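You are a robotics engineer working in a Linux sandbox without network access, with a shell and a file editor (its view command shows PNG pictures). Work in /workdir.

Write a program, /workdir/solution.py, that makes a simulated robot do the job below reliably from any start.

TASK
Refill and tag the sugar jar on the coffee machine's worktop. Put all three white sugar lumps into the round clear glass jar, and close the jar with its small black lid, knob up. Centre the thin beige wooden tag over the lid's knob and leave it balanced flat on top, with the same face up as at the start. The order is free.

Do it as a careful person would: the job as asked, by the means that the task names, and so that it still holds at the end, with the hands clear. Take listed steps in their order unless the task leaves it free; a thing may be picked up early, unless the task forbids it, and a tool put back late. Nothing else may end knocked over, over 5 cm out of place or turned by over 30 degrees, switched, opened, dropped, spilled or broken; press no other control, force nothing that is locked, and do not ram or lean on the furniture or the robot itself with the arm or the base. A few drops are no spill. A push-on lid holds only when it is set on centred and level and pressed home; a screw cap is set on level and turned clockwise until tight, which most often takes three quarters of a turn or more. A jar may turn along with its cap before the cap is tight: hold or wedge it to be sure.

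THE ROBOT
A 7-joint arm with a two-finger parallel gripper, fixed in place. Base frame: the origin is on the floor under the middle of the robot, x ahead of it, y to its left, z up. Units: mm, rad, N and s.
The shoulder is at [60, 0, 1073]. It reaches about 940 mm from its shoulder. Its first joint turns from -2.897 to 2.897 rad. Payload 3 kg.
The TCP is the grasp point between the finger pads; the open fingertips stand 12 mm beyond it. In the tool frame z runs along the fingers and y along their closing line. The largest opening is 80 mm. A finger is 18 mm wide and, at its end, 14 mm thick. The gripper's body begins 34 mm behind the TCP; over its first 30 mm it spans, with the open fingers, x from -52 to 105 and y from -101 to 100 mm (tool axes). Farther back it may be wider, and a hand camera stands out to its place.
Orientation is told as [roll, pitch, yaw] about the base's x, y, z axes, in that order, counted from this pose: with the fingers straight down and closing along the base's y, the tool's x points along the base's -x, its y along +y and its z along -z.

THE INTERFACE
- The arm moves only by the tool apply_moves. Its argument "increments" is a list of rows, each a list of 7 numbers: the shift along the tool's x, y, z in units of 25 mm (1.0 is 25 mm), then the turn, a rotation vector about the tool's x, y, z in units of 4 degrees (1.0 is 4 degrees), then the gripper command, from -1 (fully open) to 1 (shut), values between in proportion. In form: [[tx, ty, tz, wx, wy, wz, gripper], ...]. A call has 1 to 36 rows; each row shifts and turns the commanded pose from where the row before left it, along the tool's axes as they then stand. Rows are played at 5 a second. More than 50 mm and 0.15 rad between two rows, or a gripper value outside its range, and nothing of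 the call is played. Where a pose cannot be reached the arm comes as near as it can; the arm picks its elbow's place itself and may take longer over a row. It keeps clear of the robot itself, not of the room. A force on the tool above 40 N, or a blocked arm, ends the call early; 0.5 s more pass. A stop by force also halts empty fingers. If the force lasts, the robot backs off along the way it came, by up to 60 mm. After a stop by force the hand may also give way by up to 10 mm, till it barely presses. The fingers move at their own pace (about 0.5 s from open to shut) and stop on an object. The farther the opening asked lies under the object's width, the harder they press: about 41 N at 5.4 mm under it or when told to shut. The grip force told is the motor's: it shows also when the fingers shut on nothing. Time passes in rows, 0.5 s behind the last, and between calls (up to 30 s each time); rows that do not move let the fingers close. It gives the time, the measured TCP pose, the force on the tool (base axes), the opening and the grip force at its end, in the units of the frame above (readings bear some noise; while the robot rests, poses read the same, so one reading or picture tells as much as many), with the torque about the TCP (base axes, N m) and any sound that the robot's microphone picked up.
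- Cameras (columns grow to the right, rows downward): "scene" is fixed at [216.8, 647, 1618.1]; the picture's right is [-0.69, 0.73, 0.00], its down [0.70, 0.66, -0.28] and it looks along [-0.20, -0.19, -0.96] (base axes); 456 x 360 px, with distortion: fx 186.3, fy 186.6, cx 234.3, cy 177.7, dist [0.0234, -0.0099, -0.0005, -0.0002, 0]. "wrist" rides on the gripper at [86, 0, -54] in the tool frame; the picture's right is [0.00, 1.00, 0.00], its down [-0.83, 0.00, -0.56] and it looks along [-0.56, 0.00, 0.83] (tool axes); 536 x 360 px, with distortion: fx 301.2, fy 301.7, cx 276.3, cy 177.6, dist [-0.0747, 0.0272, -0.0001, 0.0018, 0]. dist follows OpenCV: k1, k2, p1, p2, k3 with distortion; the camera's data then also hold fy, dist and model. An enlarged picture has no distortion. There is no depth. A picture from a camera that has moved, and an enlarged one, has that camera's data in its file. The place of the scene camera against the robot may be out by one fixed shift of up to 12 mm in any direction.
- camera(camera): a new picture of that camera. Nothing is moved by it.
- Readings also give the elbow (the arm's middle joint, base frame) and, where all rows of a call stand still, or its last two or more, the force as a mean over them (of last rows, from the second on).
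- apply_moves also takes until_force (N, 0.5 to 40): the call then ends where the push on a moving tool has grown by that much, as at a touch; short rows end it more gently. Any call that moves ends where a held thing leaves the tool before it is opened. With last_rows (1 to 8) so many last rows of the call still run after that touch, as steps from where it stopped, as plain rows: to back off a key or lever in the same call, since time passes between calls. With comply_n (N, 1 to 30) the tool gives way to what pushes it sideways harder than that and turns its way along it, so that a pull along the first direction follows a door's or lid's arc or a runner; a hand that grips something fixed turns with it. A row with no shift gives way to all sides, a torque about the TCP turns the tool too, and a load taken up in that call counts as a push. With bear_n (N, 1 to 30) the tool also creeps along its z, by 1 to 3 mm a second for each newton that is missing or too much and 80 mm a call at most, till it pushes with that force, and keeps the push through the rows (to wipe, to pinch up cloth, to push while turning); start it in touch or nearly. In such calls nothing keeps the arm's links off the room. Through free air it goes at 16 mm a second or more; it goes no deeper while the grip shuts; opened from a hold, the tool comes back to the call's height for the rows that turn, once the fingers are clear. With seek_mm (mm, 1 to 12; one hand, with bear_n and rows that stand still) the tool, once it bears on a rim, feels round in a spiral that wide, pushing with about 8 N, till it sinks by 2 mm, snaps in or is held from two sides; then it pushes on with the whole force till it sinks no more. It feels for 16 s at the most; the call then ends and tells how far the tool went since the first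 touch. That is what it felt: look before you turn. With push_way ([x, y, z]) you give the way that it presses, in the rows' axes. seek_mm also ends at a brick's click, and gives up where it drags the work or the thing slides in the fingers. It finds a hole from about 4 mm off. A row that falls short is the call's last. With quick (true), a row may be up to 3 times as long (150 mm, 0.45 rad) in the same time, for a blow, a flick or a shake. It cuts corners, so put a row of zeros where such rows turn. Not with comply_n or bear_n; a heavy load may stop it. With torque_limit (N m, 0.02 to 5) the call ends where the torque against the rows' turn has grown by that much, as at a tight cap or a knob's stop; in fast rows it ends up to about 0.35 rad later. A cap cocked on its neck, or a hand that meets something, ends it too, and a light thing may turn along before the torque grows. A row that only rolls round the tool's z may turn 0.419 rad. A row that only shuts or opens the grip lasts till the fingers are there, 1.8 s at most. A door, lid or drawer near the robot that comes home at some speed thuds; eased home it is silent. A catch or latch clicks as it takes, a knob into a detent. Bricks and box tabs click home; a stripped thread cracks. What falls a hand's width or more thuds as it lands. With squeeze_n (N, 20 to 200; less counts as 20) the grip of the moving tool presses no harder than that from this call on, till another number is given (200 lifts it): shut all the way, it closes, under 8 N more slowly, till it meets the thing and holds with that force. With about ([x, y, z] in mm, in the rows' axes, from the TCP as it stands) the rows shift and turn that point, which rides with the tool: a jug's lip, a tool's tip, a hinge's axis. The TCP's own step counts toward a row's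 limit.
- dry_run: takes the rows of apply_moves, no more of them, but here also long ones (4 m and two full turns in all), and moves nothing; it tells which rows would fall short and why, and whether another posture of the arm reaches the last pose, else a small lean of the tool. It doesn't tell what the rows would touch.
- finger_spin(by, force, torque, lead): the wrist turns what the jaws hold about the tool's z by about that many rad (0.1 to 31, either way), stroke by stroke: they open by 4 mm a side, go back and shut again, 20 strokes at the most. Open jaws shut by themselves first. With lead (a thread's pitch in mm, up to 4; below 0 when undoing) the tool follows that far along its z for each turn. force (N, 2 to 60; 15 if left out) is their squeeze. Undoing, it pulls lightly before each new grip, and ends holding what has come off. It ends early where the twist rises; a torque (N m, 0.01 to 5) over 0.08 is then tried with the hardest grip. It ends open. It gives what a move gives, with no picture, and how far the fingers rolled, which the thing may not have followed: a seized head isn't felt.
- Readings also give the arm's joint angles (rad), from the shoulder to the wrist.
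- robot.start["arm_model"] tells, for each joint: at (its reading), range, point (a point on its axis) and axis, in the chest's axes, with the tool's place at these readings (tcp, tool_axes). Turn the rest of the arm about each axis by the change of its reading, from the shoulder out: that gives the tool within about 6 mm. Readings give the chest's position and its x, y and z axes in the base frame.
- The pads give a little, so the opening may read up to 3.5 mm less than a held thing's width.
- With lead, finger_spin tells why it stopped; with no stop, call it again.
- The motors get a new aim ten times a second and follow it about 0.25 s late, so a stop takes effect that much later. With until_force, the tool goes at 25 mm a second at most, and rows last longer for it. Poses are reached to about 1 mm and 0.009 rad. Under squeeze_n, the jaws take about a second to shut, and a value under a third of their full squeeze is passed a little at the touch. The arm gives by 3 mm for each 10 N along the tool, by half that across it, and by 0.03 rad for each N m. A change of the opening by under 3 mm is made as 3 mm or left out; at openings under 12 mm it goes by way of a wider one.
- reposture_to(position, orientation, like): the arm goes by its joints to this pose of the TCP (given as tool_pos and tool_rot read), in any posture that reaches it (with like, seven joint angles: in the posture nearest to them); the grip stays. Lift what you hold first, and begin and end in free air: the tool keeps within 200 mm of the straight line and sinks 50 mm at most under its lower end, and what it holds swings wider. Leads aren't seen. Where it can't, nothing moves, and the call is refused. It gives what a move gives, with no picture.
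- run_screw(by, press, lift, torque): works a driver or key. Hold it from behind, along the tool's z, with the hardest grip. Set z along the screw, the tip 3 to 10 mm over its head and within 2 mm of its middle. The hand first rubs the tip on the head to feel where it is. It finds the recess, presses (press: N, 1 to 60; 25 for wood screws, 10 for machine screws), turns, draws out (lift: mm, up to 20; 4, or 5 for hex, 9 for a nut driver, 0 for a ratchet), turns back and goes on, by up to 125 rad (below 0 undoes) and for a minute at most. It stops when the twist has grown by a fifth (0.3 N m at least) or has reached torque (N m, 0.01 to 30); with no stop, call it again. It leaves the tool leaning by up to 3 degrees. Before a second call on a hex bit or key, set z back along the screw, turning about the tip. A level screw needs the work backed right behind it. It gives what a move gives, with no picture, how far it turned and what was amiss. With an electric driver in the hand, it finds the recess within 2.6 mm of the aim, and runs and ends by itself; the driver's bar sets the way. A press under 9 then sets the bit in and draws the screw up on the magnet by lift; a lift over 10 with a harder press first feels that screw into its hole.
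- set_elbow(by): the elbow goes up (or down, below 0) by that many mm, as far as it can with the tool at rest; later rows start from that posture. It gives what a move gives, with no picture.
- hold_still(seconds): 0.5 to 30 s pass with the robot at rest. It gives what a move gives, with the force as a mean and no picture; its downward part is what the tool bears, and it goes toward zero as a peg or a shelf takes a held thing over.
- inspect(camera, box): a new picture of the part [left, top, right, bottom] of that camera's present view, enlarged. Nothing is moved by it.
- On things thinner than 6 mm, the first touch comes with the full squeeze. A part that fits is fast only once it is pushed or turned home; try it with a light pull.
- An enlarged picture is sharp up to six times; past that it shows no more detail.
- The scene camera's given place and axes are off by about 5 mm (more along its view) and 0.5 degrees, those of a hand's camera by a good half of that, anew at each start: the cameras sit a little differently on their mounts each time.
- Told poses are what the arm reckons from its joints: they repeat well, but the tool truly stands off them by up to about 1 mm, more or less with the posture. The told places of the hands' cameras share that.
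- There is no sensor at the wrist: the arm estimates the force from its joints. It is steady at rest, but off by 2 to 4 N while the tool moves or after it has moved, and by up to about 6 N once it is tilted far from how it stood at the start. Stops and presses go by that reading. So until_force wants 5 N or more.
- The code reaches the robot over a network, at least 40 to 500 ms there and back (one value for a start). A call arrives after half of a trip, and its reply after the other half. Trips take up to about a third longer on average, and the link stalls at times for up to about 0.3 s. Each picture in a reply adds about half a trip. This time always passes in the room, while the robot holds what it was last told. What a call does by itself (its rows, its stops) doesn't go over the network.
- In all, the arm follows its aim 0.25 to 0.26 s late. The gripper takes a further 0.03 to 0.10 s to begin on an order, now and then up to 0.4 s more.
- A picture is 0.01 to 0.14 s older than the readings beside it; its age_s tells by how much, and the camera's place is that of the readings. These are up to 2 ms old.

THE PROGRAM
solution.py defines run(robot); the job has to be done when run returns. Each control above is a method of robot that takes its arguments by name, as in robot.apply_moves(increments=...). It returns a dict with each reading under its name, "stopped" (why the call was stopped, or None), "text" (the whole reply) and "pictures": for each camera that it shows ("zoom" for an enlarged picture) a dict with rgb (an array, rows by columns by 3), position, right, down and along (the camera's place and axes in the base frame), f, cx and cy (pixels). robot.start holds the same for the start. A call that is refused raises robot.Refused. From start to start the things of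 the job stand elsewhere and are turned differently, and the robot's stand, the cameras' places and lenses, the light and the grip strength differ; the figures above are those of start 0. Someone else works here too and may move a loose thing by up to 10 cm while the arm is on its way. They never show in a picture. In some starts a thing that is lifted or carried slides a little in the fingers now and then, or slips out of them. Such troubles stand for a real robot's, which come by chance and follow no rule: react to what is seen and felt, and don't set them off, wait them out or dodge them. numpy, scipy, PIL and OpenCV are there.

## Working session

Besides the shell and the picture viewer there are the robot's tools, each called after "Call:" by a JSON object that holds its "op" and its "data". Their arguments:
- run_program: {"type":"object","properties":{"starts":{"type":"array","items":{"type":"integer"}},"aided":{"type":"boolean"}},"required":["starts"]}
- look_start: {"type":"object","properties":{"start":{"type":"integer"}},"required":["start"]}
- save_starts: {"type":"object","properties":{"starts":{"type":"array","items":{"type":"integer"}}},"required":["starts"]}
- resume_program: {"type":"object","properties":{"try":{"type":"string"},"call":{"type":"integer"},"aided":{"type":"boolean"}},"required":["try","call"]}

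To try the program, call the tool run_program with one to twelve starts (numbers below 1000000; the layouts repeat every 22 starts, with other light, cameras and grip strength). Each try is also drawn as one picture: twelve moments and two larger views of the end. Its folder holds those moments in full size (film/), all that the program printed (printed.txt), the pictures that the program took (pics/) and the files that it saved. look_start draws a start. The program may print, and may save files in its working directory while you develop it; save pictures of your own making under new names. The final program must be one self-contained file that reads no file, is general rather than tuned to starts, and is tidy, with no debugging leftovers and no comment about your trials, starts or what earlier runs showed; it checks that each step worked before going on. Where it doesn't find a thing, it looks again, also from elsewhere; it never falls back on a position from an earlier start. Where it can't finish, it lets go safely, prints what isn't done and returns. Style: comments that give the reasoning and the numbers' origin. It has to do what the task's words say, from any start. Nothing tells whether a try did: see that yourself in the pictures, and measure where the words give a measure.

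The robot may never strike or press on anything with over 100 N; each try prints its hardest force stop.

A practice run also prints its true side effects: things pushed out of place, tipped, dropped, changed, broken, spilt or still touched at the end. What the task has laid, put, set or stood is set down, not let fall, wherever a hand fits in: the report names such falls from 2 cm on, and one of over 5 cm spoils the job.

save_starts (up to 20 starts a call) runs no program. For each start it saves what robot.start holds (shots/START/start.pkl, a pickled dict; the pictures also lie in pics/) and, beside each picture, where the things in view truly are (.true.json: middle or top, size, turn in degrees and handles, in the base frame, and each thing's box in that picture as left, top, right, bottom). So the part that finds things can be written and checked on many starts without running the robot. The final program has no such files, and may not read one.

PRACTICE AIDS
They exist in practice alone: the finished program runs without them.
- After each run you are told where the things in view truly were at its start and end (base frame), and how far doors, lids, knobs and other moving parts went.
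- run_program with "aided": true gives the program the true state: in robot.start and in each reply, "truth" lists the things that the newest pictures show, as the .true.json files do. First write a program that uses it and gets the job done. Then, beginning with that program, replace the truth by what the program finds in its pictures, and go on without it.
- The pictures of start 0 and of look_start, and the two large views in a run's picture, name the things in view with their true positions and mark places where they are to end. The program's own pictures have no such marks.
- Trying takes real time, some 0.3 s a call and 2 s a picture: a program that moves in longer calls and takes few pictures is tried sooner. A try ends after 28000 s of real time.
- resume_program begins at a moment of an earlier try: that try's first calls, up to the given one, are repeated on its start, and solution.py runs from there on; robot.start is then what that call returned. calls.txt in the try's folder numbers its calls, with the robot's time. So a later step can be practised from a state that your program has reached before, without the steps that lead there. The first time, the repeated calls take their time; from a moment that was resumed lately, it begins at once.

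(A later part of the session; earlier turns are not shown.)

View /workdir/runs/043_start153/film.png

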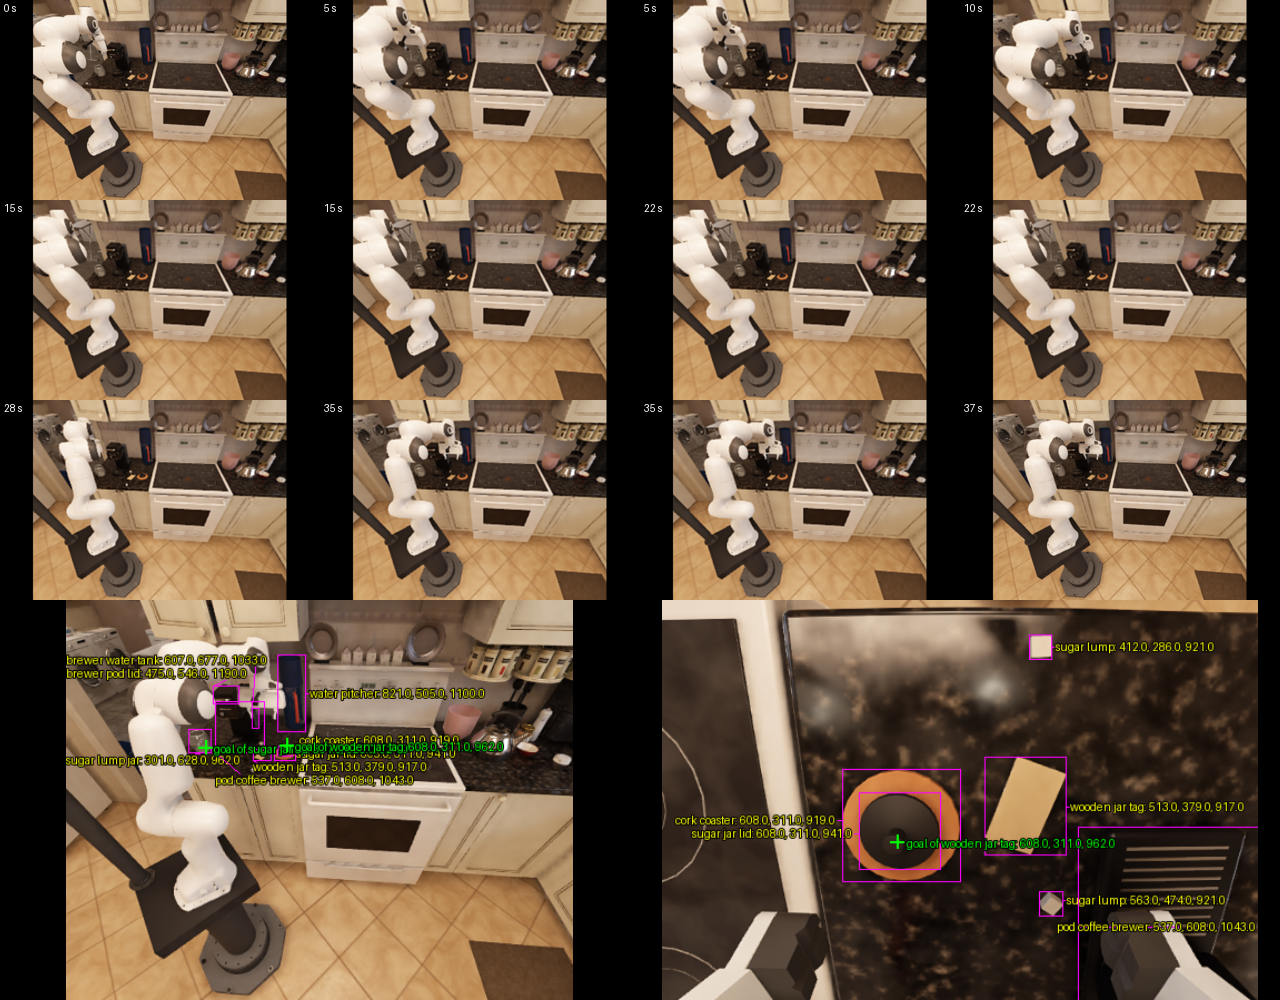

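```bash
cd /workdir && cat src/e_see.py
```

```text
# -------------------------------------------------------------------------------------- seeing

class View:
    """A picture of the hand camera. mount holds the TCP's place in the camera's own axes, and
    the turn by which those are off from the told ones; without it the told camera counts."""

    def __init__(self, picture, pose, opening, mount=None):
        self.picture, self.pose, self.opening = picture, pose, opening
        self.rgb = picture["rgb"].astype(np.float32)
        self.grey = self.rgb.mean(2)
        self.focus = np.array([picture["f"], picture.get("fy", picture["f"])])
        self.centre = np.array([picture["cx"], picture["cy"]])
        self.dist = np.array(picture.get("dist", np.zeros(5)), float)
        self.remount(mount)
        # Where the picture shows more than the fingers; 5 px are left for the mount's error.
        self.free = np.zeros(self.grey.shape, np.uint8)
        self.free[3:-3, 3:-3] = 1
        for finger in np.split(fingers(opening), 2):
            for part in (finger[finger[:, 2] > -10], finger[finger[:, 2] < -5]):
                self.cover(part @ axes_of(pose).T + pose[:3])

    def remount(self, mount):
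        told = np.column_stack([self.picture[axis] for axis in ("right", "down", "along")])
        left, _, right = np.linalg.svd(told)
        self.place, self.axes = np.array(self.picture["position"]), left @ right
        if mount is not None:
            self.axes = self.axes @ turn(mount[3:])
            self.place = self.pose[:3] - self.axes @ mount[:3]

    def cover(self, points):
        hull = cv2.convexHull(self.project(points).round().astype(np.int32))
        cv2.fillConvexPoly(self.free, hull, 0)
        cv2.polylines(self.free, [hull], True, 0, 9)

    def past(self, *things):
        """The same view, less what the things hide."""
        view = copy.copy(self)
        view.free = self.free.copy()
        for thing in things:
            points = thing.placed(thing.corners())
            if ((points - self.place) @ self.axes[:, 2]).min() > 5:
                view.cover(points)
        return view

    def project(self, points):
        local = (points - self.place) @ self.axes
        x, y = np.moveaxis(local[..., :2] / np.maximum(local[..., 2:], 1e-2), -1, 0)
        k1, k2, p1, p2, k3 = self.dist
        r2 = np.minimum(x * x + y * y, 3)
        gain = 1 + r2 * (k1 + r2 * (k2 + r2 * k3))
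        bent = [x * gain + 2 * p1 * x * y + p2 * (r2 + 2 * x * x),
                y * gain + 2 * p2 * x * y + p1 * (r2 + 2 * y * y)]
        return (np.stack(bent, -1) * self.focus + self.centre).clip(-1e4, 1e4)

    def rays(self, pixels):
        """Directions in the camera's own axes."""
        flat = cv2.undistortPoints(((pixels - self.centre) / self.focus)[:, None], np.eye(3),
                                   self.dist)[:, 0]
        return np.column_stack([flat, np.ones(len(flat))])

    def sample(self, image, pixels):
        return cv2.remap(image, np.float32(pixels), None, cv2.INTER_LINEAR)

    def flatten(self, grid):
        """The picture on a grid of places, and where the grid is in view."""
        pixels = self.project(grid)
        return self.sample(self.rgb, pixels), self.sample(self.free, pixels) > 0

    def sees(self, points, room, things):
        """Which of the points lie in the picture, with nothing known before them."""
        seen = self.sample(self.free, self.project(points)[None])[0] > 0
        way = self.place - points
        length = np.linalg.norm(way, axis=1)[:, None, None]
        line = points[:, None] + way[:, None] * np.linspace(0, 1, 30)[1:, None] ** 2
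        line += way[:, None] / length * 3
        gaps = [room.distance(line, [Room.TRAY] + Room.BREWER) + 3]
        gaps += [thing.distance(line) for thing in things]
        return seen & (np.min(gaps, axis=(0, 2)) > 0)


def level_grid(frame, u, v, h, mm=1.0):
    """Places on a level plane, for these ranges in a room's axes."""
    across, along = np.meshgrid(np.arange(*u, mm), np.arange(*v, mm))
    return np.stack([across, along, np.full_like(across, h)], -1) @ frame.axes.T + frame.origin


def pattern_axes(half, mm, yaw):
    """The coordinates of a square pattern's pixels, turned by yaw."""
    x, y = np.meshgrid(*[np.arange(-(half // mm), half // mm + 1) * mm] * 2)
    return x * np.cos(yaw) + y * np.sin(yaw), y * np.cos(yaw) - x * np.sin(yaw)


def ripple(view, grid, fine, coarse):
    """The flattened picture's detail between two sizes (in pixels), whatever the light."""
    rgb, seen = view.flatten(grid)
    bright = np.log(rgb.mean(2) + 20)
    detail = cv2.GaussianBlur(bright, (0, 0), fine) - cv2.GaussianBlur(bright, (0, 0), coarse)
    seen = cv2.erode(np.uint8(seen), np.ones((7, 7), np.uint8)) > 0
    return detail * seen, seen


def peak(scores):
    """The highest score, and its (row, column) to a fraction of a pixel."""
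    place = np.array(np.unravel_index(scores.argmax(), scores.shape))
    exact = place.astype(float)
    for axis, step in enumerate(np.eye(2, dtype=int)):
        if 0 < place[axis] < scores.shape[axis] - 1:
            before, top, after = (scores[tuple(place + k * step)] for k in (-1, 0, 1))
            exact[axis] += (before - after) / min(2 * (before - 2 * top + after), -1e-9)
    return scores.max(), exact


def find_grille(views, frame, half, yaws, mm):
    """The room, from the drip grille's ten bright bars, and how well they match (0 to 1).
    The search covers a square about the frame's origin, and these turns from its axes."""
    # The bars are 100 mm long and 11 mm apart; their middle lies 64.5 mm from the tray's front.
    grid = level_grid(frame, (-half, half), (64.5 - half, 64.5 + half), 20.5, mm)
    image = sum(ripple(view, grid, 0.7, 5 / mm)[0].clip(-0.25, 0.25) for view in views)
    # A faint chequer keeps the parts out of view from matching.
    image += np.float32(np.indices(image.shape).sum(0) % 2 - 0.5) * 0.03
    best = (0, None, 0)
    for yaw in yaws:
        u, v = pattern_axes(70, mm, yaw)
        bars = -np.cos(v * 2 * np.pi / 11) * (np.abs(u) < 50) * (np.abs(v) < 55)
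        score, place = peak(cv2.matchTemplate(image, np.float32(bars - bars.mean()),
                                              cv2.TM_CCORR_NORMED))
        if score > best[0]:
            best = (score, place + 70 // mm, yaw)
    score, (row, column), yaw = best
    middle = frame.at(column * mm - half, row * mm + 64.5 - half, 0)
    room = Room(middle, frame.yaw + yaw)
    if room.axes[:, 1] @ middle < 0:    # the wall is on the side away from the robot
        room = Room(middle, room.yaw + np.pi)
    return Room(room.at(0, -64.5, 0), wrap(room.yaw)), score


def solve(misfit, values, spread, scale):
    """Least squares from these values on. Each value is taken to lie within about its spread of
    zero, and misfits well over scale count for little."""
    for _ in range(4):
        miss = misfit(values)
        slope = np.column_stack([misfit(values + step) - miss
                                 for step in np.diag(spread) / 100]) * 100
        weighted = slope.T / (1 + (miss / scale) ** 2)
        values = values - spread * np.linalg.solve(weighted @ slope + np.eye(len(values)),
                                                   weighted @ miss + values / spread)
    return values


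def speckle_pairs(views, room, reach):
    """For each two views, the rays on which both see the same patches of the worktop."""
    grid = level_grid(room, (-285, 340), (-185, 150), 0)
    flat = [ripple(view, grid, 1.2, 8) for view in views]
    half, edge = 20, 20 + reach
    pairs = []
    for i, j in itertools.combinations(range(len(views)), 2):
        matches = []
        for row, column in itertools.product(*(range(edge, n - edge, 25) for n in grid.shape[:2])):
            small = np.s_[row - half:row + half + 1, column - half:column + half + 1]
            large = np.s_[row - edge:row + edge + 1, column - edge:column + edge + 1]
            # Strong contrast comes from things that stand above the worktop.
            if (flat[i][1][small].all() and flat[j][1][large].all()
                    and np.abs(flat[i][0][small]).max() < 0.7):
                score, place = peak(cv2.matchTemplate(flat[j][0][large], flat[i][0][small],
                                                      cv2.TM_CCOEFF_NORMED))
                if score > 0.8 and np.abs(place - reach).max() < reach - 0.5:
                    here = grid[row, column]
                    matches.append((here, here + room.axes[:, :2] @ (place[::-1] - reach)))
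        if matches:
            pairs.append([(view, view.rays(view.project(places))) for view, places
                          in zip((views[i], views[j]), np.swapaxes(matches, 0, 1))])
    return pairs


def calibrate(views, room):
    """The camera's mount and the worktop's height. The fingers in the pictures tell where the
    camera sits; its turn and the height are those at which the views agree on the speckle."""
    seen = []
    for view in views:
        pads = fit(Thing("pads", view.pose[:3], axes_of(view.pose)), [view], room, [],
                   np.array([5, 5, 5, 0.003, 0.0002, 0.0002]), axes_of(view.pose))
        if pads.score > 0.8:
            seen.append((pads.foot - view.place) @ view.axes)
    if not seen:
        raise Trouble("the fingers aren't to be seen")
    tcp = np.median(seen, axis=0)

    def on_top(view, rays, top):
        rays = rays @ view.axes.T
        return (view.place + rays * (top - view.place[2]) / rays[:, 2:])[:, :2].ravel()

    def misfit(values):
        for view in views:
            view.remount(np.r_[tcp, values[:3]])
        top = room.top + values[3]
        # A view's patches share the error of its told pose, so each counts as if 6 mm unsure.
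        return np.concatenate([on_top(*a, top) - on_top(*b, top) for a, b in pairs]) / 6

    values = np.zeros(4)
    for reach in (12, 4):
        pairs = speckle_pairs(views, Room(room.at(0, 0, values[3]), room.yaw), reach)
        if sum(len(pair[0][1]) for pair in pairs) < 60:
            raise Trouble("the views of the worktop don't agree")
        values = solve(misfit, values, np.array([0.004, 0.004, 0.004, 20]), reach / 20)
        misfit(values)
    return np.r_[tcp, values[:3]], room.top + values[3]


def outline(thing, view):
    """Points on the thing's outline in this view and the outline's way there, in its own axes."""
    if thing.kind == "jar":
        points = circle(RIM_R, RIM_H, 72)
        return points, np.cross(UP, points) / RIM_R
    if thing.kind == "pads":
        # Where each dark pad meets its pale finger: along the finger, and across the pad's heel.
        ends = np.array([[[7.7, 9.7, 9], [8.8, 9.7, -4.5]], [[7.5, 8.1, -6.1], [-7.5, 8.1, -6.1]]])
        ends = ends + [0, view.opening / 2, 0]
        ends = np.vstack([ends, ends * [1, -1, 1]])
        return (np.vstack([np.linspace(a, b, 14) for a, b in ends]),
                np.repeat(ends[:, 1] - ends[:, 0], 14, axis=0) / 15)
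    corners = thing.corners()
    pixels = view.project(thing.placed(corners))
    order = cv2.convexHull(np.float32(pixels), returnPoints=False)[:, 0]
    points, ways = [], []
    for a, b in zip(order, np.roll(order, -1)):
        count = int(np.clip(np.linalg.norm(pixels[b] - pixels[a]) / 3, 1, 20))
        way = corners[b] - corners[a]
        points += [corners[a] + way * share for share in np.linspace(0.05, 0.95, count + 2)[1:-1]]
        ways += [way / max(np.linalg.norm(way), 1e-9)] * count
    return np.array(points), np.array(ways)


def beige(rgb):
    """High for the tag alone: yellower than glass and glare, and greener than the cork coaster."""
    return np.minimum(rgb @ np.float32([1, 0.4, -1.2]), rgb @ np.float32([-2.2, 3.3, 1.2])).clip(0)


def find_edges(thing, view, reach, room, others):
    """Looks across the thing's outline, up to reach mm either way, for its edge.
    Returns, for each point in view: the point, the edge's pixel, the normal and the contrast."""
    points, ways = outline(thing, view)
    places = thing.placed(points)
    seen = view.sees(places, room, others) | (thing.kind == "pads")
    if seen.sum() < 5:
        return None
    pixels = view.project(places)
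    normals = (view.project(thing.placed(points + ways * 0.1)) - pixels)[:, ::-1] * [1, -1]
    normals /= np.linalg.norm(normals, axis=1)[:, None] + 1e-9
    normals *= np.sign(((pixels - pixels.mean(0)) * normals).sum(1))[:, None]
    points, pixels, normals = points[seen], pixels[seen], normals[seen]
    scale = view.focus[0] / np.linalg.norm(places.mean(0) - view.place)     # pixels to the mm
    if thing.kind == "jar":
        # The bead shows as a bright line 3.5 mm wide.
        width = max(1.4 * scale, 1.0)
        x = np.arange(-int(width * 12), int(width * 12) + 1) / 4 / width
        kernel = (1 - x * x) * np.exp(-x * x / 2)
    else:
        x = np.arange(-12, 13) / 4
        kernel = x * np.exp(-x * x / 2) * (1 if thing.kind in ("lid", "pads") else -1)
    kernel = (kernel - kernel.mean()) / np.abs(kernel).sum() * 2
    count = int(max(reach * scale, 1.5) * 4)
    offsets = np.arange(-count - len(x) // 2, count + len(x) // 2 + 1) / 4
    lines = pixels[:, None] + normals[:, None] * offsets[:, None]
    profile = view.sample(view.grey, lines)
    if thing.kind == "tag":
        # The root makes light of a side in the shade.
        profile = 14 * np.sqrt(beige(view.sample(view.rgb, lines)) + 5) - 30
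    windows = np.lib.stride_tricks.sliding_window_view(profile, len(x), axis=1)
    response = windows @ kernel
    best = response.argmax(1)
    rows = np.arange(len(best))
    contrast = response[rows, best] / (windows.mean(2)[rows, best] + 20)
    contrast[(best == 0) | (best == 2 * count)] = 0
    return points, pixels + normals * (best - count)[:, None] / 4, normals, contrast


# How far a thing that stands flat may be off its guess: shifts along, and turns about, three axes.
STANDING = np.array([6, 6, 0.02, 0.0002, 0.0002, 0.3])
LEANING = np.array([6, 6, 4, 0.1, 0.1, 0.3])    # the same for a tag on or against the coaster


def fit(thing, views, room, others, spread=STANDING, axes=np.eye(3)):
    """The thing moved until its outline lies on the edges in the pictures, with its score."""
    # The contrast that counts as an edge.
    least = {"jar": 0.1, "lid": 0.15, "tag": 0.15}.get(thing.kind, 0.25)
    if thing.size is None:      # a turn of a round thing doesn't show
        spread = np.r_[spread[:5], 0.0002]

    def changed(change):
        return thing.changed(axes @ change[:3], axes @ change[3:])

    def misses(change):
        now = changed(change)
        return [((view.project(now.placed(points)) - pixels) * normals).sum(1)
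                for view, points, pixels, normals, _ in marks]

    def misfit(change):
        return np.concatenate([miss * (mark[4] > least)
                               for miss, mark in zip(misses(change), marks)])

    change = np.zeros(6)
    for span in (6, 3, 1.5, 0.8):
        marks = [(view, find_edges(changed(change), view, span, room, others)) for view in views]
        marks = [(view, *found) for view, found in marks if found]
        if not marks:
            return None
        change = solve(misfit, change, spread, 0.3 + span / 2)
    found = changed(change)
    # A box needs most of its outline in view; of a round thing, an arc tells enough.
    needed = 0.3 if thing.size is None else 0.6
    shares = []
    for miss, (view, points, *_, contrast) in zip(misses(change), marks):
        near = 1.0 + 0.4 * view.focus[0] / np.linalg.norm(found.foot - view.place)
        hits = np.sum((np.abs(miss) < near) & (contrast > least))
        shares.append(hits / max(len(points), needed * len(outline(found, view)[0])))
    # Glare may spoil a view, so the better half of the views tells the score.
    found.score = np.mean(sorted(shares)[len(shares) // 2:])
    return found


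def lid_scores(view, grid, mm):
    """The lid is as dark as the worktop, so single edges mislead. It is told by a smooth face
    within a round edge: for each place, the edge's steepness over the face's, as a logarithm."""
    rgb, seen = view.flatten(grid)
    seen = cv2.erode(np.float32(seen), np.ones((5, 5), np.uint8))
    image = cv2.GaussianBlur(np.log(rgb + 20), (0, 0), 1.2 / mm)
    along_u, along_v = (cv2.Sobel(image, -1, *way) / 8 / mm for way in ((1, 0), (0, 1)))
    u, v = pattern_axes(40, mm, 0)
    radius = np.hypot(u, v)
    edge = np.clip(1 - np.abs(radius - LID_R) / mm, 0, 1)
    face = np.abs(radius - 25) < 8

    def total(values, pattern):
        return cv2.filter2D(np.float32(values * seen), -1, np.float32(pattern / pattern.sum()),
                            borderType=cv2.BORDER_CONSTANT)

    def steepness(slope):
        # The limits keep the grain, and a short piece of a bright edge, from counting for much.
        return np.log(np.sqrt((slope ** 2).mean(2)).clip(max=0.05) + 0.002)

    outer = np.mean([total(steepness(along_u * np.cos(way) + along_v * np.sin(way)),
                           edge * (np.abs(wrap(np.arctan2(v, u) - way, np.pi)) < np.pi / 16))
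                     for way in np.arange(8) * np.pi / 8], axis=0)
    inner = total(steepness(np.hypot(along_u, along_v) * 0.7), face)
    edge_seen, face_seen = total(1, edge).clip(0.01), total(1, face).clip(0.01)
    dark = total(rgb.mean(2), face) < 90 * face_seen
    return (outer / edge_seen - inner / face_seen) * (dark & (edge_seen > 0.6) & (face_seen > 0.6))


def find_lid(views, room, level, near=None):
    """The lid, standing at this height anywhere or else within 10 mm of a thing, as a list."""
    ranges, mm = [(-330, 385), (-230, 300)], 1.5
    if near is not None:
        ranges, mm = [(middle - 52, middle + 52) for middle in room.local(near.foot)[:2]], 0.75
    grid = level_grid(room, *ranges, level + DISC_H[1], mm)
    scores = np.max([lid_scores(view, grid, mm) for view in views], axis=0)
    feet = grid - UP * (level + DISC_H[1])
    scores *= (room.inset(feet) > 0) & (room.distance(feet) > 15)
    if near is not None:
        scores *= np.linalg.norm((feet - near.foot)[..., :2], axis=2) < 10
    score, (row, column) = peak(scores)
    lid = Thing("lid", room.at(ranges[0][0] + column * mm, ranges[1][0] + row * mm, level))
    lid.score = score
    # The lid scores from 1.0 to 1.7, other things up to 0.8.
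    return [lid] if score > 0.92 else []


def held_lid_marks(lid, view):
    """The points of the held lid's outline that can be relied on, their ways, and the picture."""
    def toward_camera(points):
        return (lid.placed(points) - lid.foot) @ axes_of(view.pose)[:, 0]

    disc, ways = outline(lid, view)
    disc = np.vstack([disc + ways * mm for mm in (-2, 0, 2)])
    knob, face = circle(KNOB_R, LID_H - 0.5), circle(26, 12)
    ways = np.vstack([ways, ways, ways, np.cross(UP, knob) / KNOB_R])
    # The fingers leave the disc's near half in view, and between them the far side of the knob.
    used = np.r_[toward_camera(disc) > -12, toward_camera(knob) < -6]
    # With bright parts cut off, the jar's rim draws no more than a speckle does.
    face = view.project(lid.placed(face[toward_camera(face) > 5]))
    shade = np.median(view.sample(view.grey, face[None]))
    image = np.minimum(view.grey, 1.5 * shade + 10) / (shade + 20)
    return np.vstack([disc, knob])[used], ways[used], image


def held_tag_marks(tag, view):
    """The same for the tag. The wall may be as bright as it is, but is less yellow."""
    yellow = view.rgb @ np.float32([2, 0.8, -2.8]) / (view.grey + view.grey.mean())
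    return *outline(tag, view), yellow


def match_held(thing, view):
    """The thing in the fingers, from its whole outline tried at all small slides and swings."""
    axes = axes_of(view.pose)
    points, ways, image = (held_lid_marks if thing.kind == "lid" else held_tag_marks)(thing, view)
    pixels = view.project(thing.placed(points))
    used = view.sample(view.free, pixels[None])[0] > 0
    normals = (view.project(thing.placed(points + ways * 0.1)) - pixels)[used, ::-1] * [1, -1]
    normals /= np.linalg.norm(normals, axis=1)[:, None]
    x, y, z = ((thing.placed(points[used]) - view.pose[:3]) @ axes).T
    best = np.zeros(3)      # the slide along the tool's x and z, and the swing
    for blur, step, counts in ((1.5, 1, (12, 8, 9)), (1, 0.3, (7, 7, 7))):
        smooth = cv2.GaussianBlur(image, (0, 0), blur)
        slopes = np.dstack([cv2.Sobel(smooth, -1, 1, 0), cv2.Sobel(smooth, -1, 0, 1)]) * blur / 3.2
        changes = np.array(list(itertools.product(*(range(-n, n + 1) for n in counts))))
        changes = best + changes * [0.8, 0.8, 0.025] * step
        along, down, swing = changes.T[..., None]
        moved = np.stack([np.cos(swing) * x + np.sin(swing) * z + along, y + 0 * swing,
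                          np.cos(swing) * z - np.sin(swing) * x + down], -1)
        across = view.sample(slopes, view.project(moved @ axes.T + view.pose[:3])) * normals
        scores = np.sqrt(np.abs(across.sum(-1))).mean(1)
        best = changes[scores.argmax()]
    swing = axes[:, 1] * best[2]
    arm = thing.foot - view.pose[:3]
    found = thing.changed(turn(swing) @ arm - arm + axes @ [best[0], 0, best[1]], swing)
    found.score = scores.max()
    return found


# For each kind: the height above its foot at which it is looked for, and the turns to try.
SEARCH = {"lump": (8, [0]), "tag": (4, np.arange(0, np.pi, 0.175)), "jar": (RIM_H, [0]),
          "coaster": (COASTER_H, [0])}


def contrast_pattern(kind, yaw, mm):
    """Weights for the kind's bright parts, less those for the dark ones next to them."""
    u, v = pattern_axes({"lump": 24, "coaster": 68}.get(kind, 54), mm, yaw)
    radius = np.hypot(u, v)
    if kind == "lump":
        bright, dark = radius < 7, np.abs(radius - 20) < 3
    elif kind == "tag":
        outside = np.maximum(np.abs(u) - TAG[0] / 2, np.abs(v) - TAG[1] / 2)
        bright, dark = np.abs(outside + 5) < 3, np.abs(outside - 5) < 3
    elif kind == "jar":
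        bright, dark = np.abs(radius - RIM_R) < 2, np.abs(np.abs(radius - RIM_R) - 5) < 1.5
    else:
        bright, dark = np.abs(radius - COASTER_R + 5) < 3, np.abs(radius - COASTER_R - 6) < 3
    return np.float32(bright / bright.sum() - dark / dark.sum())


def propose(kind, view, room, level, count):
    """Where in this view the kind, standing at this height, looks likeliest to be."""
    mm = 1.5
    height, yaws = SEARCH[kind]
    grid = level_grid(room, (-350, 400), (-250, 300), level + height, mm)
    rgb, seen = view.flatten(grid)
    bright = np.log((beige(rgb) if kind == "tag" else rgb[..., 2 if kind == "lump" else 0]) + 20)
    bright[~seen] = np.log(60)      # about the worktop's own brightness
    scores = np.array([cv2.filter2D(bright, -1, contrast_pattern(kind, yaw, mm)) for yaw in yaws])
    best = scores.max(0) * (room.inset(grid) > 8)
    found = []
    for _ in range(count):
        row, column = np.unravel_index(best.argmax(), best.shape)
        if best[row, column] < (0.15 if kind == "jar" else 0.4):
            break
        yaw = room.yaw + yaws[scores[:, row, column].argmax()]
        found.append(Thing(kind, grid[row, column] - UP * height, turn(UP * yaw)))
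        cv2.circle(best, (int(column), int(row)), int(14 / mm), 0, -1)
    return found


def in_glare(lump, view):
    """Whether the worktop round the lump is too bright to tell it by; it is mostly under 70."""
    ring = view.sample(view.grey, view.project(lump.placed(circle(20, 6)))[None])
    return np.percentile(ring, 75) > 120


def fit_lump(lump, views, room, others):
    """The best fit among the lump's turns, standing flat or on its side."""
    fits = []
    for size, yaws in ((LUMP, (0, 0.52, 1.05)), (LUMP[[0, 2, 1]], (0, 0.79, 1.57, 2.36))):
        for yaw in yaws:
            guess = Thing("lump", lump.foot, turn(UP * (lump.yaw + yaw)), size)
            fits.append(fit(guess, views, room, others))
        best = max(fits, key=lambda found: found.score if found else 0)
        if best is None or not 0.45 < best.score < 0.9:
            break
    return best


SURE = {"lump": 0.7, "tag": 0.6, "jar": 0.55, "lid": 0.55, "coaster": 0.6}


def find(kind, views, room, others, level=0.0, spread=STANDING):
    """All things of this kind that stand at this height in the views, the surest first."""
    found, tried = [], []
    for view in views:
        for guess in propose(kind, view, room, level, 8 if kind == "lump" else 3):
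            if (any(guess.apart(thing) < 4 for thing in tried)
                    or any(guess.apart(thing) < 12 for thing in found)):
                continue
            tried.append(guess)
            thing = (fit_lump(guess, views, room, others) if kind == "lump"
                     else fit(guess, views, room, others, spread))
            if thing and thing.score > SURE[kind] and all(thing.apart(old) > 10 for old in found):
                found.append(thing)
    return sorted(found, key=lambda thing: -thing.score)


def find_tag(views, room, others, coasters):
    """The tag, as a list: flat on the worktop, on or against the coaster, or on the knob."""
    def near_coaster(tags, mm):
        return tags and any(coaster.apart(tags[0]) < mm for coaster in coasters)

    tags = find("tag", views, room, others)
    if not tags or near_coaster(tags, COASTER_R + TAG[0] / 2):
        tags = find("tag", views, room, others, COASTER_H / 2, LEANING) or tags
    if near_coaster(tags, COASTER_R - 2):   # with its middle inside the rim, it lies flat
        tags = find("tag", views, room, others, COASTER_H) or tags
    return (tags or find("tag", views, room, [], KNOB_H))[:1]
```

```bash
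cd /workdir && cat src/a_head.py src/b_geom.py; cat dev/lib.py; cat runs/043_start153/pics/005_wrist.json; cat runs/043_start152/pics/005_wrist.json
```

```text
"""Put three sugar lumps into the glass jar, close it, and balance the wooden tag on the knob.

Everything is found with the hand camera. The brewer's drip grille tells where the brewer and the
furniture round it stand; the worktop's speckle calibrates the camera's mount and gives the
worktop's height. Every move is played through on a model of the whole arm before it is made, and
every thing is measured again just before it is taken or put down, since it may have been moved or
may have slid in the fingers. The thin tag is first laid across the coaster's edge, to be taken
there with a deep grip. Where the jar leaves the hand no room at a thing, it is slid aside, and
ends within 5 cm of its place.

Units are mm, rad and N. A pose is [x, y, z, yaw, pitch, roll] in the base frame: yaw turns the
downward tool about the vertical, then pitch and roll lean it about its own y and x.
"""
import collections
import copy
import heapq
import itertools

import cv2
import numpy as np

# The things' measured sizes.
LUMP = np.array([16.0, 16.0, 12.0])
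TAG = np.array([85.0, 48.0, 4.0])
JAR_H = 95.0
JAR_R = 50.0
RIM_R = 33.5            # middle of the bright rim bead ...
RIM_H = 93.2            # ... and its height
LID_R = 36.4
LID_H = 36.0            # from the plug's underside to the knob's top
PLUG_H = 6.0            # the plug sinks into the jar's mouth by its whole height
DISC_H = (5.8, 9.6)     # the lower and upper edge of the lid's disc
KNOB_R = 9.0
COASTER_R = 55.0
COASTER_H = 8.0

SEAT_H = JAR_H - PLUG_H     # where the lid stands on the jar ...
KNOB_H = SEAT_H + LID_H     # ... and the tag on the lid

TIP = 12.0              # the fingertips stand this far beyond the TCP
HOVER = 148.0           # with the TCP this high, the fingertips are above even the closed jar
USUAL_TOP = 915.0       # standard kitchen height: only the first guess for the measurement
UP = np.array([0.0, 0.0, 1.0])


class Trouble(Exception):
    """A step can't be done."""


# ---------------------------------------------------------------------------------- geometry

def turn(vector):
    return cv2.Rodrigues(np.asarray(vector, float))[0]


def turn_vector(matrix):
    skew = np.array([matrix[2, 1] - matrix[1, 2], matrix[0, 2] - matrix[2, 0],
                     matrix[1, 0] - matrix[0, 1]]) / 2
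    sine = np.linalg.norm(skew)
    return skew if sine < 1e-9 else skew / sine * np.arctan2(sine, (np.trace(matrix) - 1) / 2)


FINGERS_DOWN = np.diag([-1.0, 1.0, -1.0])


def axes_of(pose):
    """The tool's axes, as columns."""
    return turn(UP * pose[3]) @ FINGERS_DOWN @ turn([0, pose[4], 0]) @ turn([pose[5], 0, 0])


def pose_of(reading):
    roll, pitch, yaw = reading["tool_rot"]
    # FINGERS_DOWN flips x, so the roll changes its sign on the way into the tool's axes.
    return np.array([*reading["tool_pos"], yaw, pitch, -roll])


def wrap(angle, period=2 * np.pi):
    return (angle + period / 2) % period - period / 2


def shifted(pose, shift):
    return pose + np.r_[shift, 0, 0, 0]


def backed(pose, mm):
    """The pose drawn back along the fingers."""
    return shifted(pose, -axes_of(pose)[:, 2] * mm)


def steps(start, end, mm, rad):
    """Poses from start (left out) to end, at most mm and rad apart."""
    change = end - start
    count = max(np.linalg.norm(change[:3]) / mm, np.abs(change[3:]).sum() / rad, 1)
    return np.linspace(start, end, int(np.ceil(count)) + 1)[1:]


def path(corners, mm, rad):
    return np.vstack([steps(a, b, mm, rad) for a, b in zip(corners, corners[1:])])


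def circle(radius, height, count=48):
    angle = np.arange(count) * 2 * np.pi / count
    return np.column_stack([radius * np.cos(angle), radius * np.sin(angle), np.full(count, height)])


def box_distance(points, box):
    """Signed distance to the box with these ranges along the axes."""
    x, y, z = (np.abs(points[..., i] - (low + high) / 2) - (high - low) / 2
               for i, (low, high) in enumerate(box))
    return (np.sqrt(np.maximum(x, 0) ** 2 + np.maximum(y, 0) ** 2 + np.maximum(z, 0) ** 2)
            + np.minimum(np.maximum(np.maximum(x, y), z), 0))


def box_skin(x, y, z, spacing):
    """Points on the surface of the box with these ranges."""
    lines = [np.linspace(a, b, int(np.ceil(abs(b - a) / spacing)) + 1) for a, b in (x, y, z)]
    grid = np.stack(np.meshgrid(*lines, indexing="ij"), -1)
    skin = np.ones(grid.shape[:3], bool)
    skin[1:-1, 1:-1, 1:-1] = False
    return grid[skin]


class Thing:
    """A loose thing: the middle of its underside, and its axes."""

    def __init__(self, kind, foot, axes=np.eye(3), size=None):
        self.kind = kind
        self.foot = np.array(foot, float)
        self.axes = axes
        self.size = {"lump": LUMP, "tag": TAG}.get(kind) if size is None else size
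        self.score = 0.0    # the share of its outline that the pictures confirm
        self.close = False  # whether it was measured from close by

    @property
    def yaw(self):
        return np.arctan2(self.axes[1, 0], self.axes[0, 0])

    @property
    def tilt(self):
        return np.arccos(min(self.axes[2, 2], 1))

    def placed(self, points):
        return points @ self.axes.T + self.foot

    def changed(self, shift, rotation=(0, 0, 0)):
        return Thing(self.kind, self.foot + shift, turn(rotation) @ self.axes, self.size)

    def carried(self, old, new):
        """The thing after the hand that holds it has gone from one pose to another."""
        rotation = axes_of(new) @ axes_of(old).T
        return Thing(self.kind, new[:3] + rotation @ (self.foot - old[:3]), rotation @ self.axes,
                     self.size)

    def apart(self, other):
        return np.linalg.norm((self.foot - other.foot)[:2])

    def corners(self):
        """The corners of its convex outline in its own axes; of the lid, those of the disc."""
        if self.kind == "lid":
            return np.vstack([circle(LID_R, h, 36) for h in DISC_H])
        if self.kind == "coaster":
            return np.vstack([circle(COASTER_R, h, 36) for h in (0, COASTER_H)])
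        if self.kind == "jar":
            return np.vstack([circle(JAR_R - 8, 0), circle(JAR_R, 25), circle(JAR_R, 70),
                              circle(LID_R, JAR_H)])
        return np.array(list(itertools.product((-0.5, 0.5), (-0.5, 0.5), (0, 1)))) * self.size

    def distance(self, points):
        """Signed distance of the points from the thing."""
        local = (points - self.foot) @ self.axes
        if self.size is not None:
            return box_distance(local, self.size[:, None] * [(-0.5, 0.5), (-0.5, 0.5), (0, 1)])
        radius, height = np.hypot(local[..., 0], local[..., 1]), local[..., 2]

        def drum(r, top):
            side, end = radius - r, np.abs(height - top / 2) - top / 2
            return (np.hypot(np.maximum(side, 0), np.maximum(end, 0))
                    + np.minimum(np.maximum(side, end), 0))

        if self.kind == "coaster":
            return drum(COASTER_R, COASTER_H)
        if self.kind == "lid":
            return np.minimum(drum(LID_R, 15), drum(KNOB_R, LID_H))
        # The jar's shoulder slopes in by 30 degrees from 70 mm up.
        return np.maximum(drum(JAR_R, JAR_H), 0.866 * (radius - JAR_R) + 0.5 * (height - 72))


class Room:
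    """The fixed furniture, as measured from the middle of the drip tray's front edge:
    u runs to the right, v toward the wall and h up from the worktop."""

    WORKTOP = ((-290, 345), (-190, 430))
    TRAY = ((-68, 68), (-2, 320), (0, 23))
    BREWER = [((-62, 62), (138, 320), (0, 257)),        # column and tank
              ((-67, 67), (6, 250), (175, 257)),        # head, with the brew button
              ((-14, 14), (38, 78), (150, 175)),        # spout
              ((66, 88), (84, 116), (188, 220)),        # cup size dial
              ((-50, 50), (-10, 150), (257, 292))]      # pod lid and its handle
    AROUND = [((-290, 360), (100, 430), (468, 1400)),   # wall cupboard
              ((-180, 240), (74, 100), (468, 1400)),    # its doors, which stand ajar
              ((-80, 140), (48, 74), (468, 1400)),
              ((-28, 102), (4, 48), (498, 542)),        # their knobs
              ((195, 325), (235, 365), (0, 372)),       # water pitcher
              ((275, 320), (180, 240), (55, 245)),      # its handle
              ((345, 1100), (-270, 430), (-915, 14)),   # range
              ((345, 1100), (-80, 430), (640, 1400)),   # its hood
              ((-420, 1100), (400, 600), (-915, 1400))]  # wall and door frame
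    ALL = [TRAY] + BREWER + AROUND

    def __init__(self, origin, yaw):
        self.origin = np.array(origin, float)
        self.yaw = yaw
        self.axes = turn(UP * yaw)

    @property
    def top(self):
        return self.origin[2]

    @property
    def facing(self):
        """The tool's yaw at which the hand camera looks toward the wall."""
        return self.yaw + np.pi / 2

    def at(self, u, v, h):
        return self.origin + self.axes @ [u, v, h]

    def local(self, points):
        return (points - self.origin) @ self.axes

    def inset(self, points):
        """How far inside the worktop's edges the points lie."""
        local = self.local(points)
        (left, right), (front, back) = self.WORKTOP
        u, v = local[..., 0], local[..., 1]
        return np.minimum(np.minimum(u - left, right - u), np.minimum(v - front, back - v))

    def distance(self, points, boxes=ALL, within=np.inf):
        """How far the points are from the nearest of the boxes, up to the given distance."""
        local = self.local(points)
        flat, boxes = local.reshape(-1, 3), np.array(boxes, float)
        near = ((boxes[..., 0] < flat.max(0) + within) & (boxes[..., 1] > flat.min(0) - within))
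        gaps = [box_distance(local, box) for box in boxes[near.all(1)]]
        return np.min(gaps + [np.full(local.shape[:-1], within)], axis=0)


import sys,time,pickle,glob; sys.path.insert(0,'dev'); sys.path.insert(0,'.')
from truth import *
exec(''.join(open(f).read() for f in sorted(glob.glob('src/*.py'))))
np.set_printoptions(precision=2,suppress=True,linewidth=200)
KIND={'sugar lump':'lump','sugar lump jar':'jar','wooden jar tag':'tag','sugar jar lid':'lid'}
def tthings(T):
    T=T['things'] if isinstance(T,dict) else T
    return [Thing(KIND[t['name']],[*t['centre'][:2],t['foot_top_z'][0]],turn(UP*np.radians(t['yaw']))) for t in T if t['name'] in KIND]
def world(s):
    T=[]
    for k in (s%22,s%22+22):
        try:
            for n in tthings(truth(k)):
                if not any(o.kind==n.kind and o.apart(n)<4 for o in T): T.append(n)
        except FileNotFoundError: pass
    lid=[t for t in T if t.kind=='lid'][0]
    room=Room(np.r_[lid.foot[:2],915]+lid.axes@[-260,0,0],lid.yaw)
    return room,T+[Thing('coaster',[*lid.foot[:2],915])]
def load(run):
    L=pickle.load(open(f'runs/{run}/log.pkl','rb')); return L
def mkview(l,mount=None): return View(l['pic'],pose_of(l['rd']),l['rd']['gripper_width'],l['mount'] if mount is None else mount)
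def lroom(l): return Room(*l['room'])
def mkview(l,mount=None): return View(l['pic'],pose_of(l['rd']),l['rd']['gripper_width'],mount)
def recal(L):
    S=[l for l in L if 'find_room' in l['tag'] and 'look_round' in l['tag']]
    V=[mkview(l) for l in S]; room=lroom(L[-1]); room.origin[2]=915
    m,room.origin[2]=calibrate(V,room); room,_=find_grille(V,room,90,np.arange(-.03,.03,.003),.5); return m,room,V
def nearest(l,t):
    c=[x for x in tthings(l['truth']) if x.kind==t.kind]; return min(c,key=lambda x:x.apart(t)) if c else None
{"position": [198.4, 276.5, 1334.9], "right": [-0.6963, 0.7178, -0.0001], "down": [0.5931, 0.5754, 0.5632], "along": [0.4043, 0.3921, -0.8263], "f": 301.2, "cx": 276.3, "cy": 177.6, "fy": 301.7, "dist": [-0.0747, 0.0272, -0.0001, 0.0018, 0], "model": "radial", "age_s": 0.024}cat: runs/043_start152/pics/005_wrist.json: No such file or directory
```

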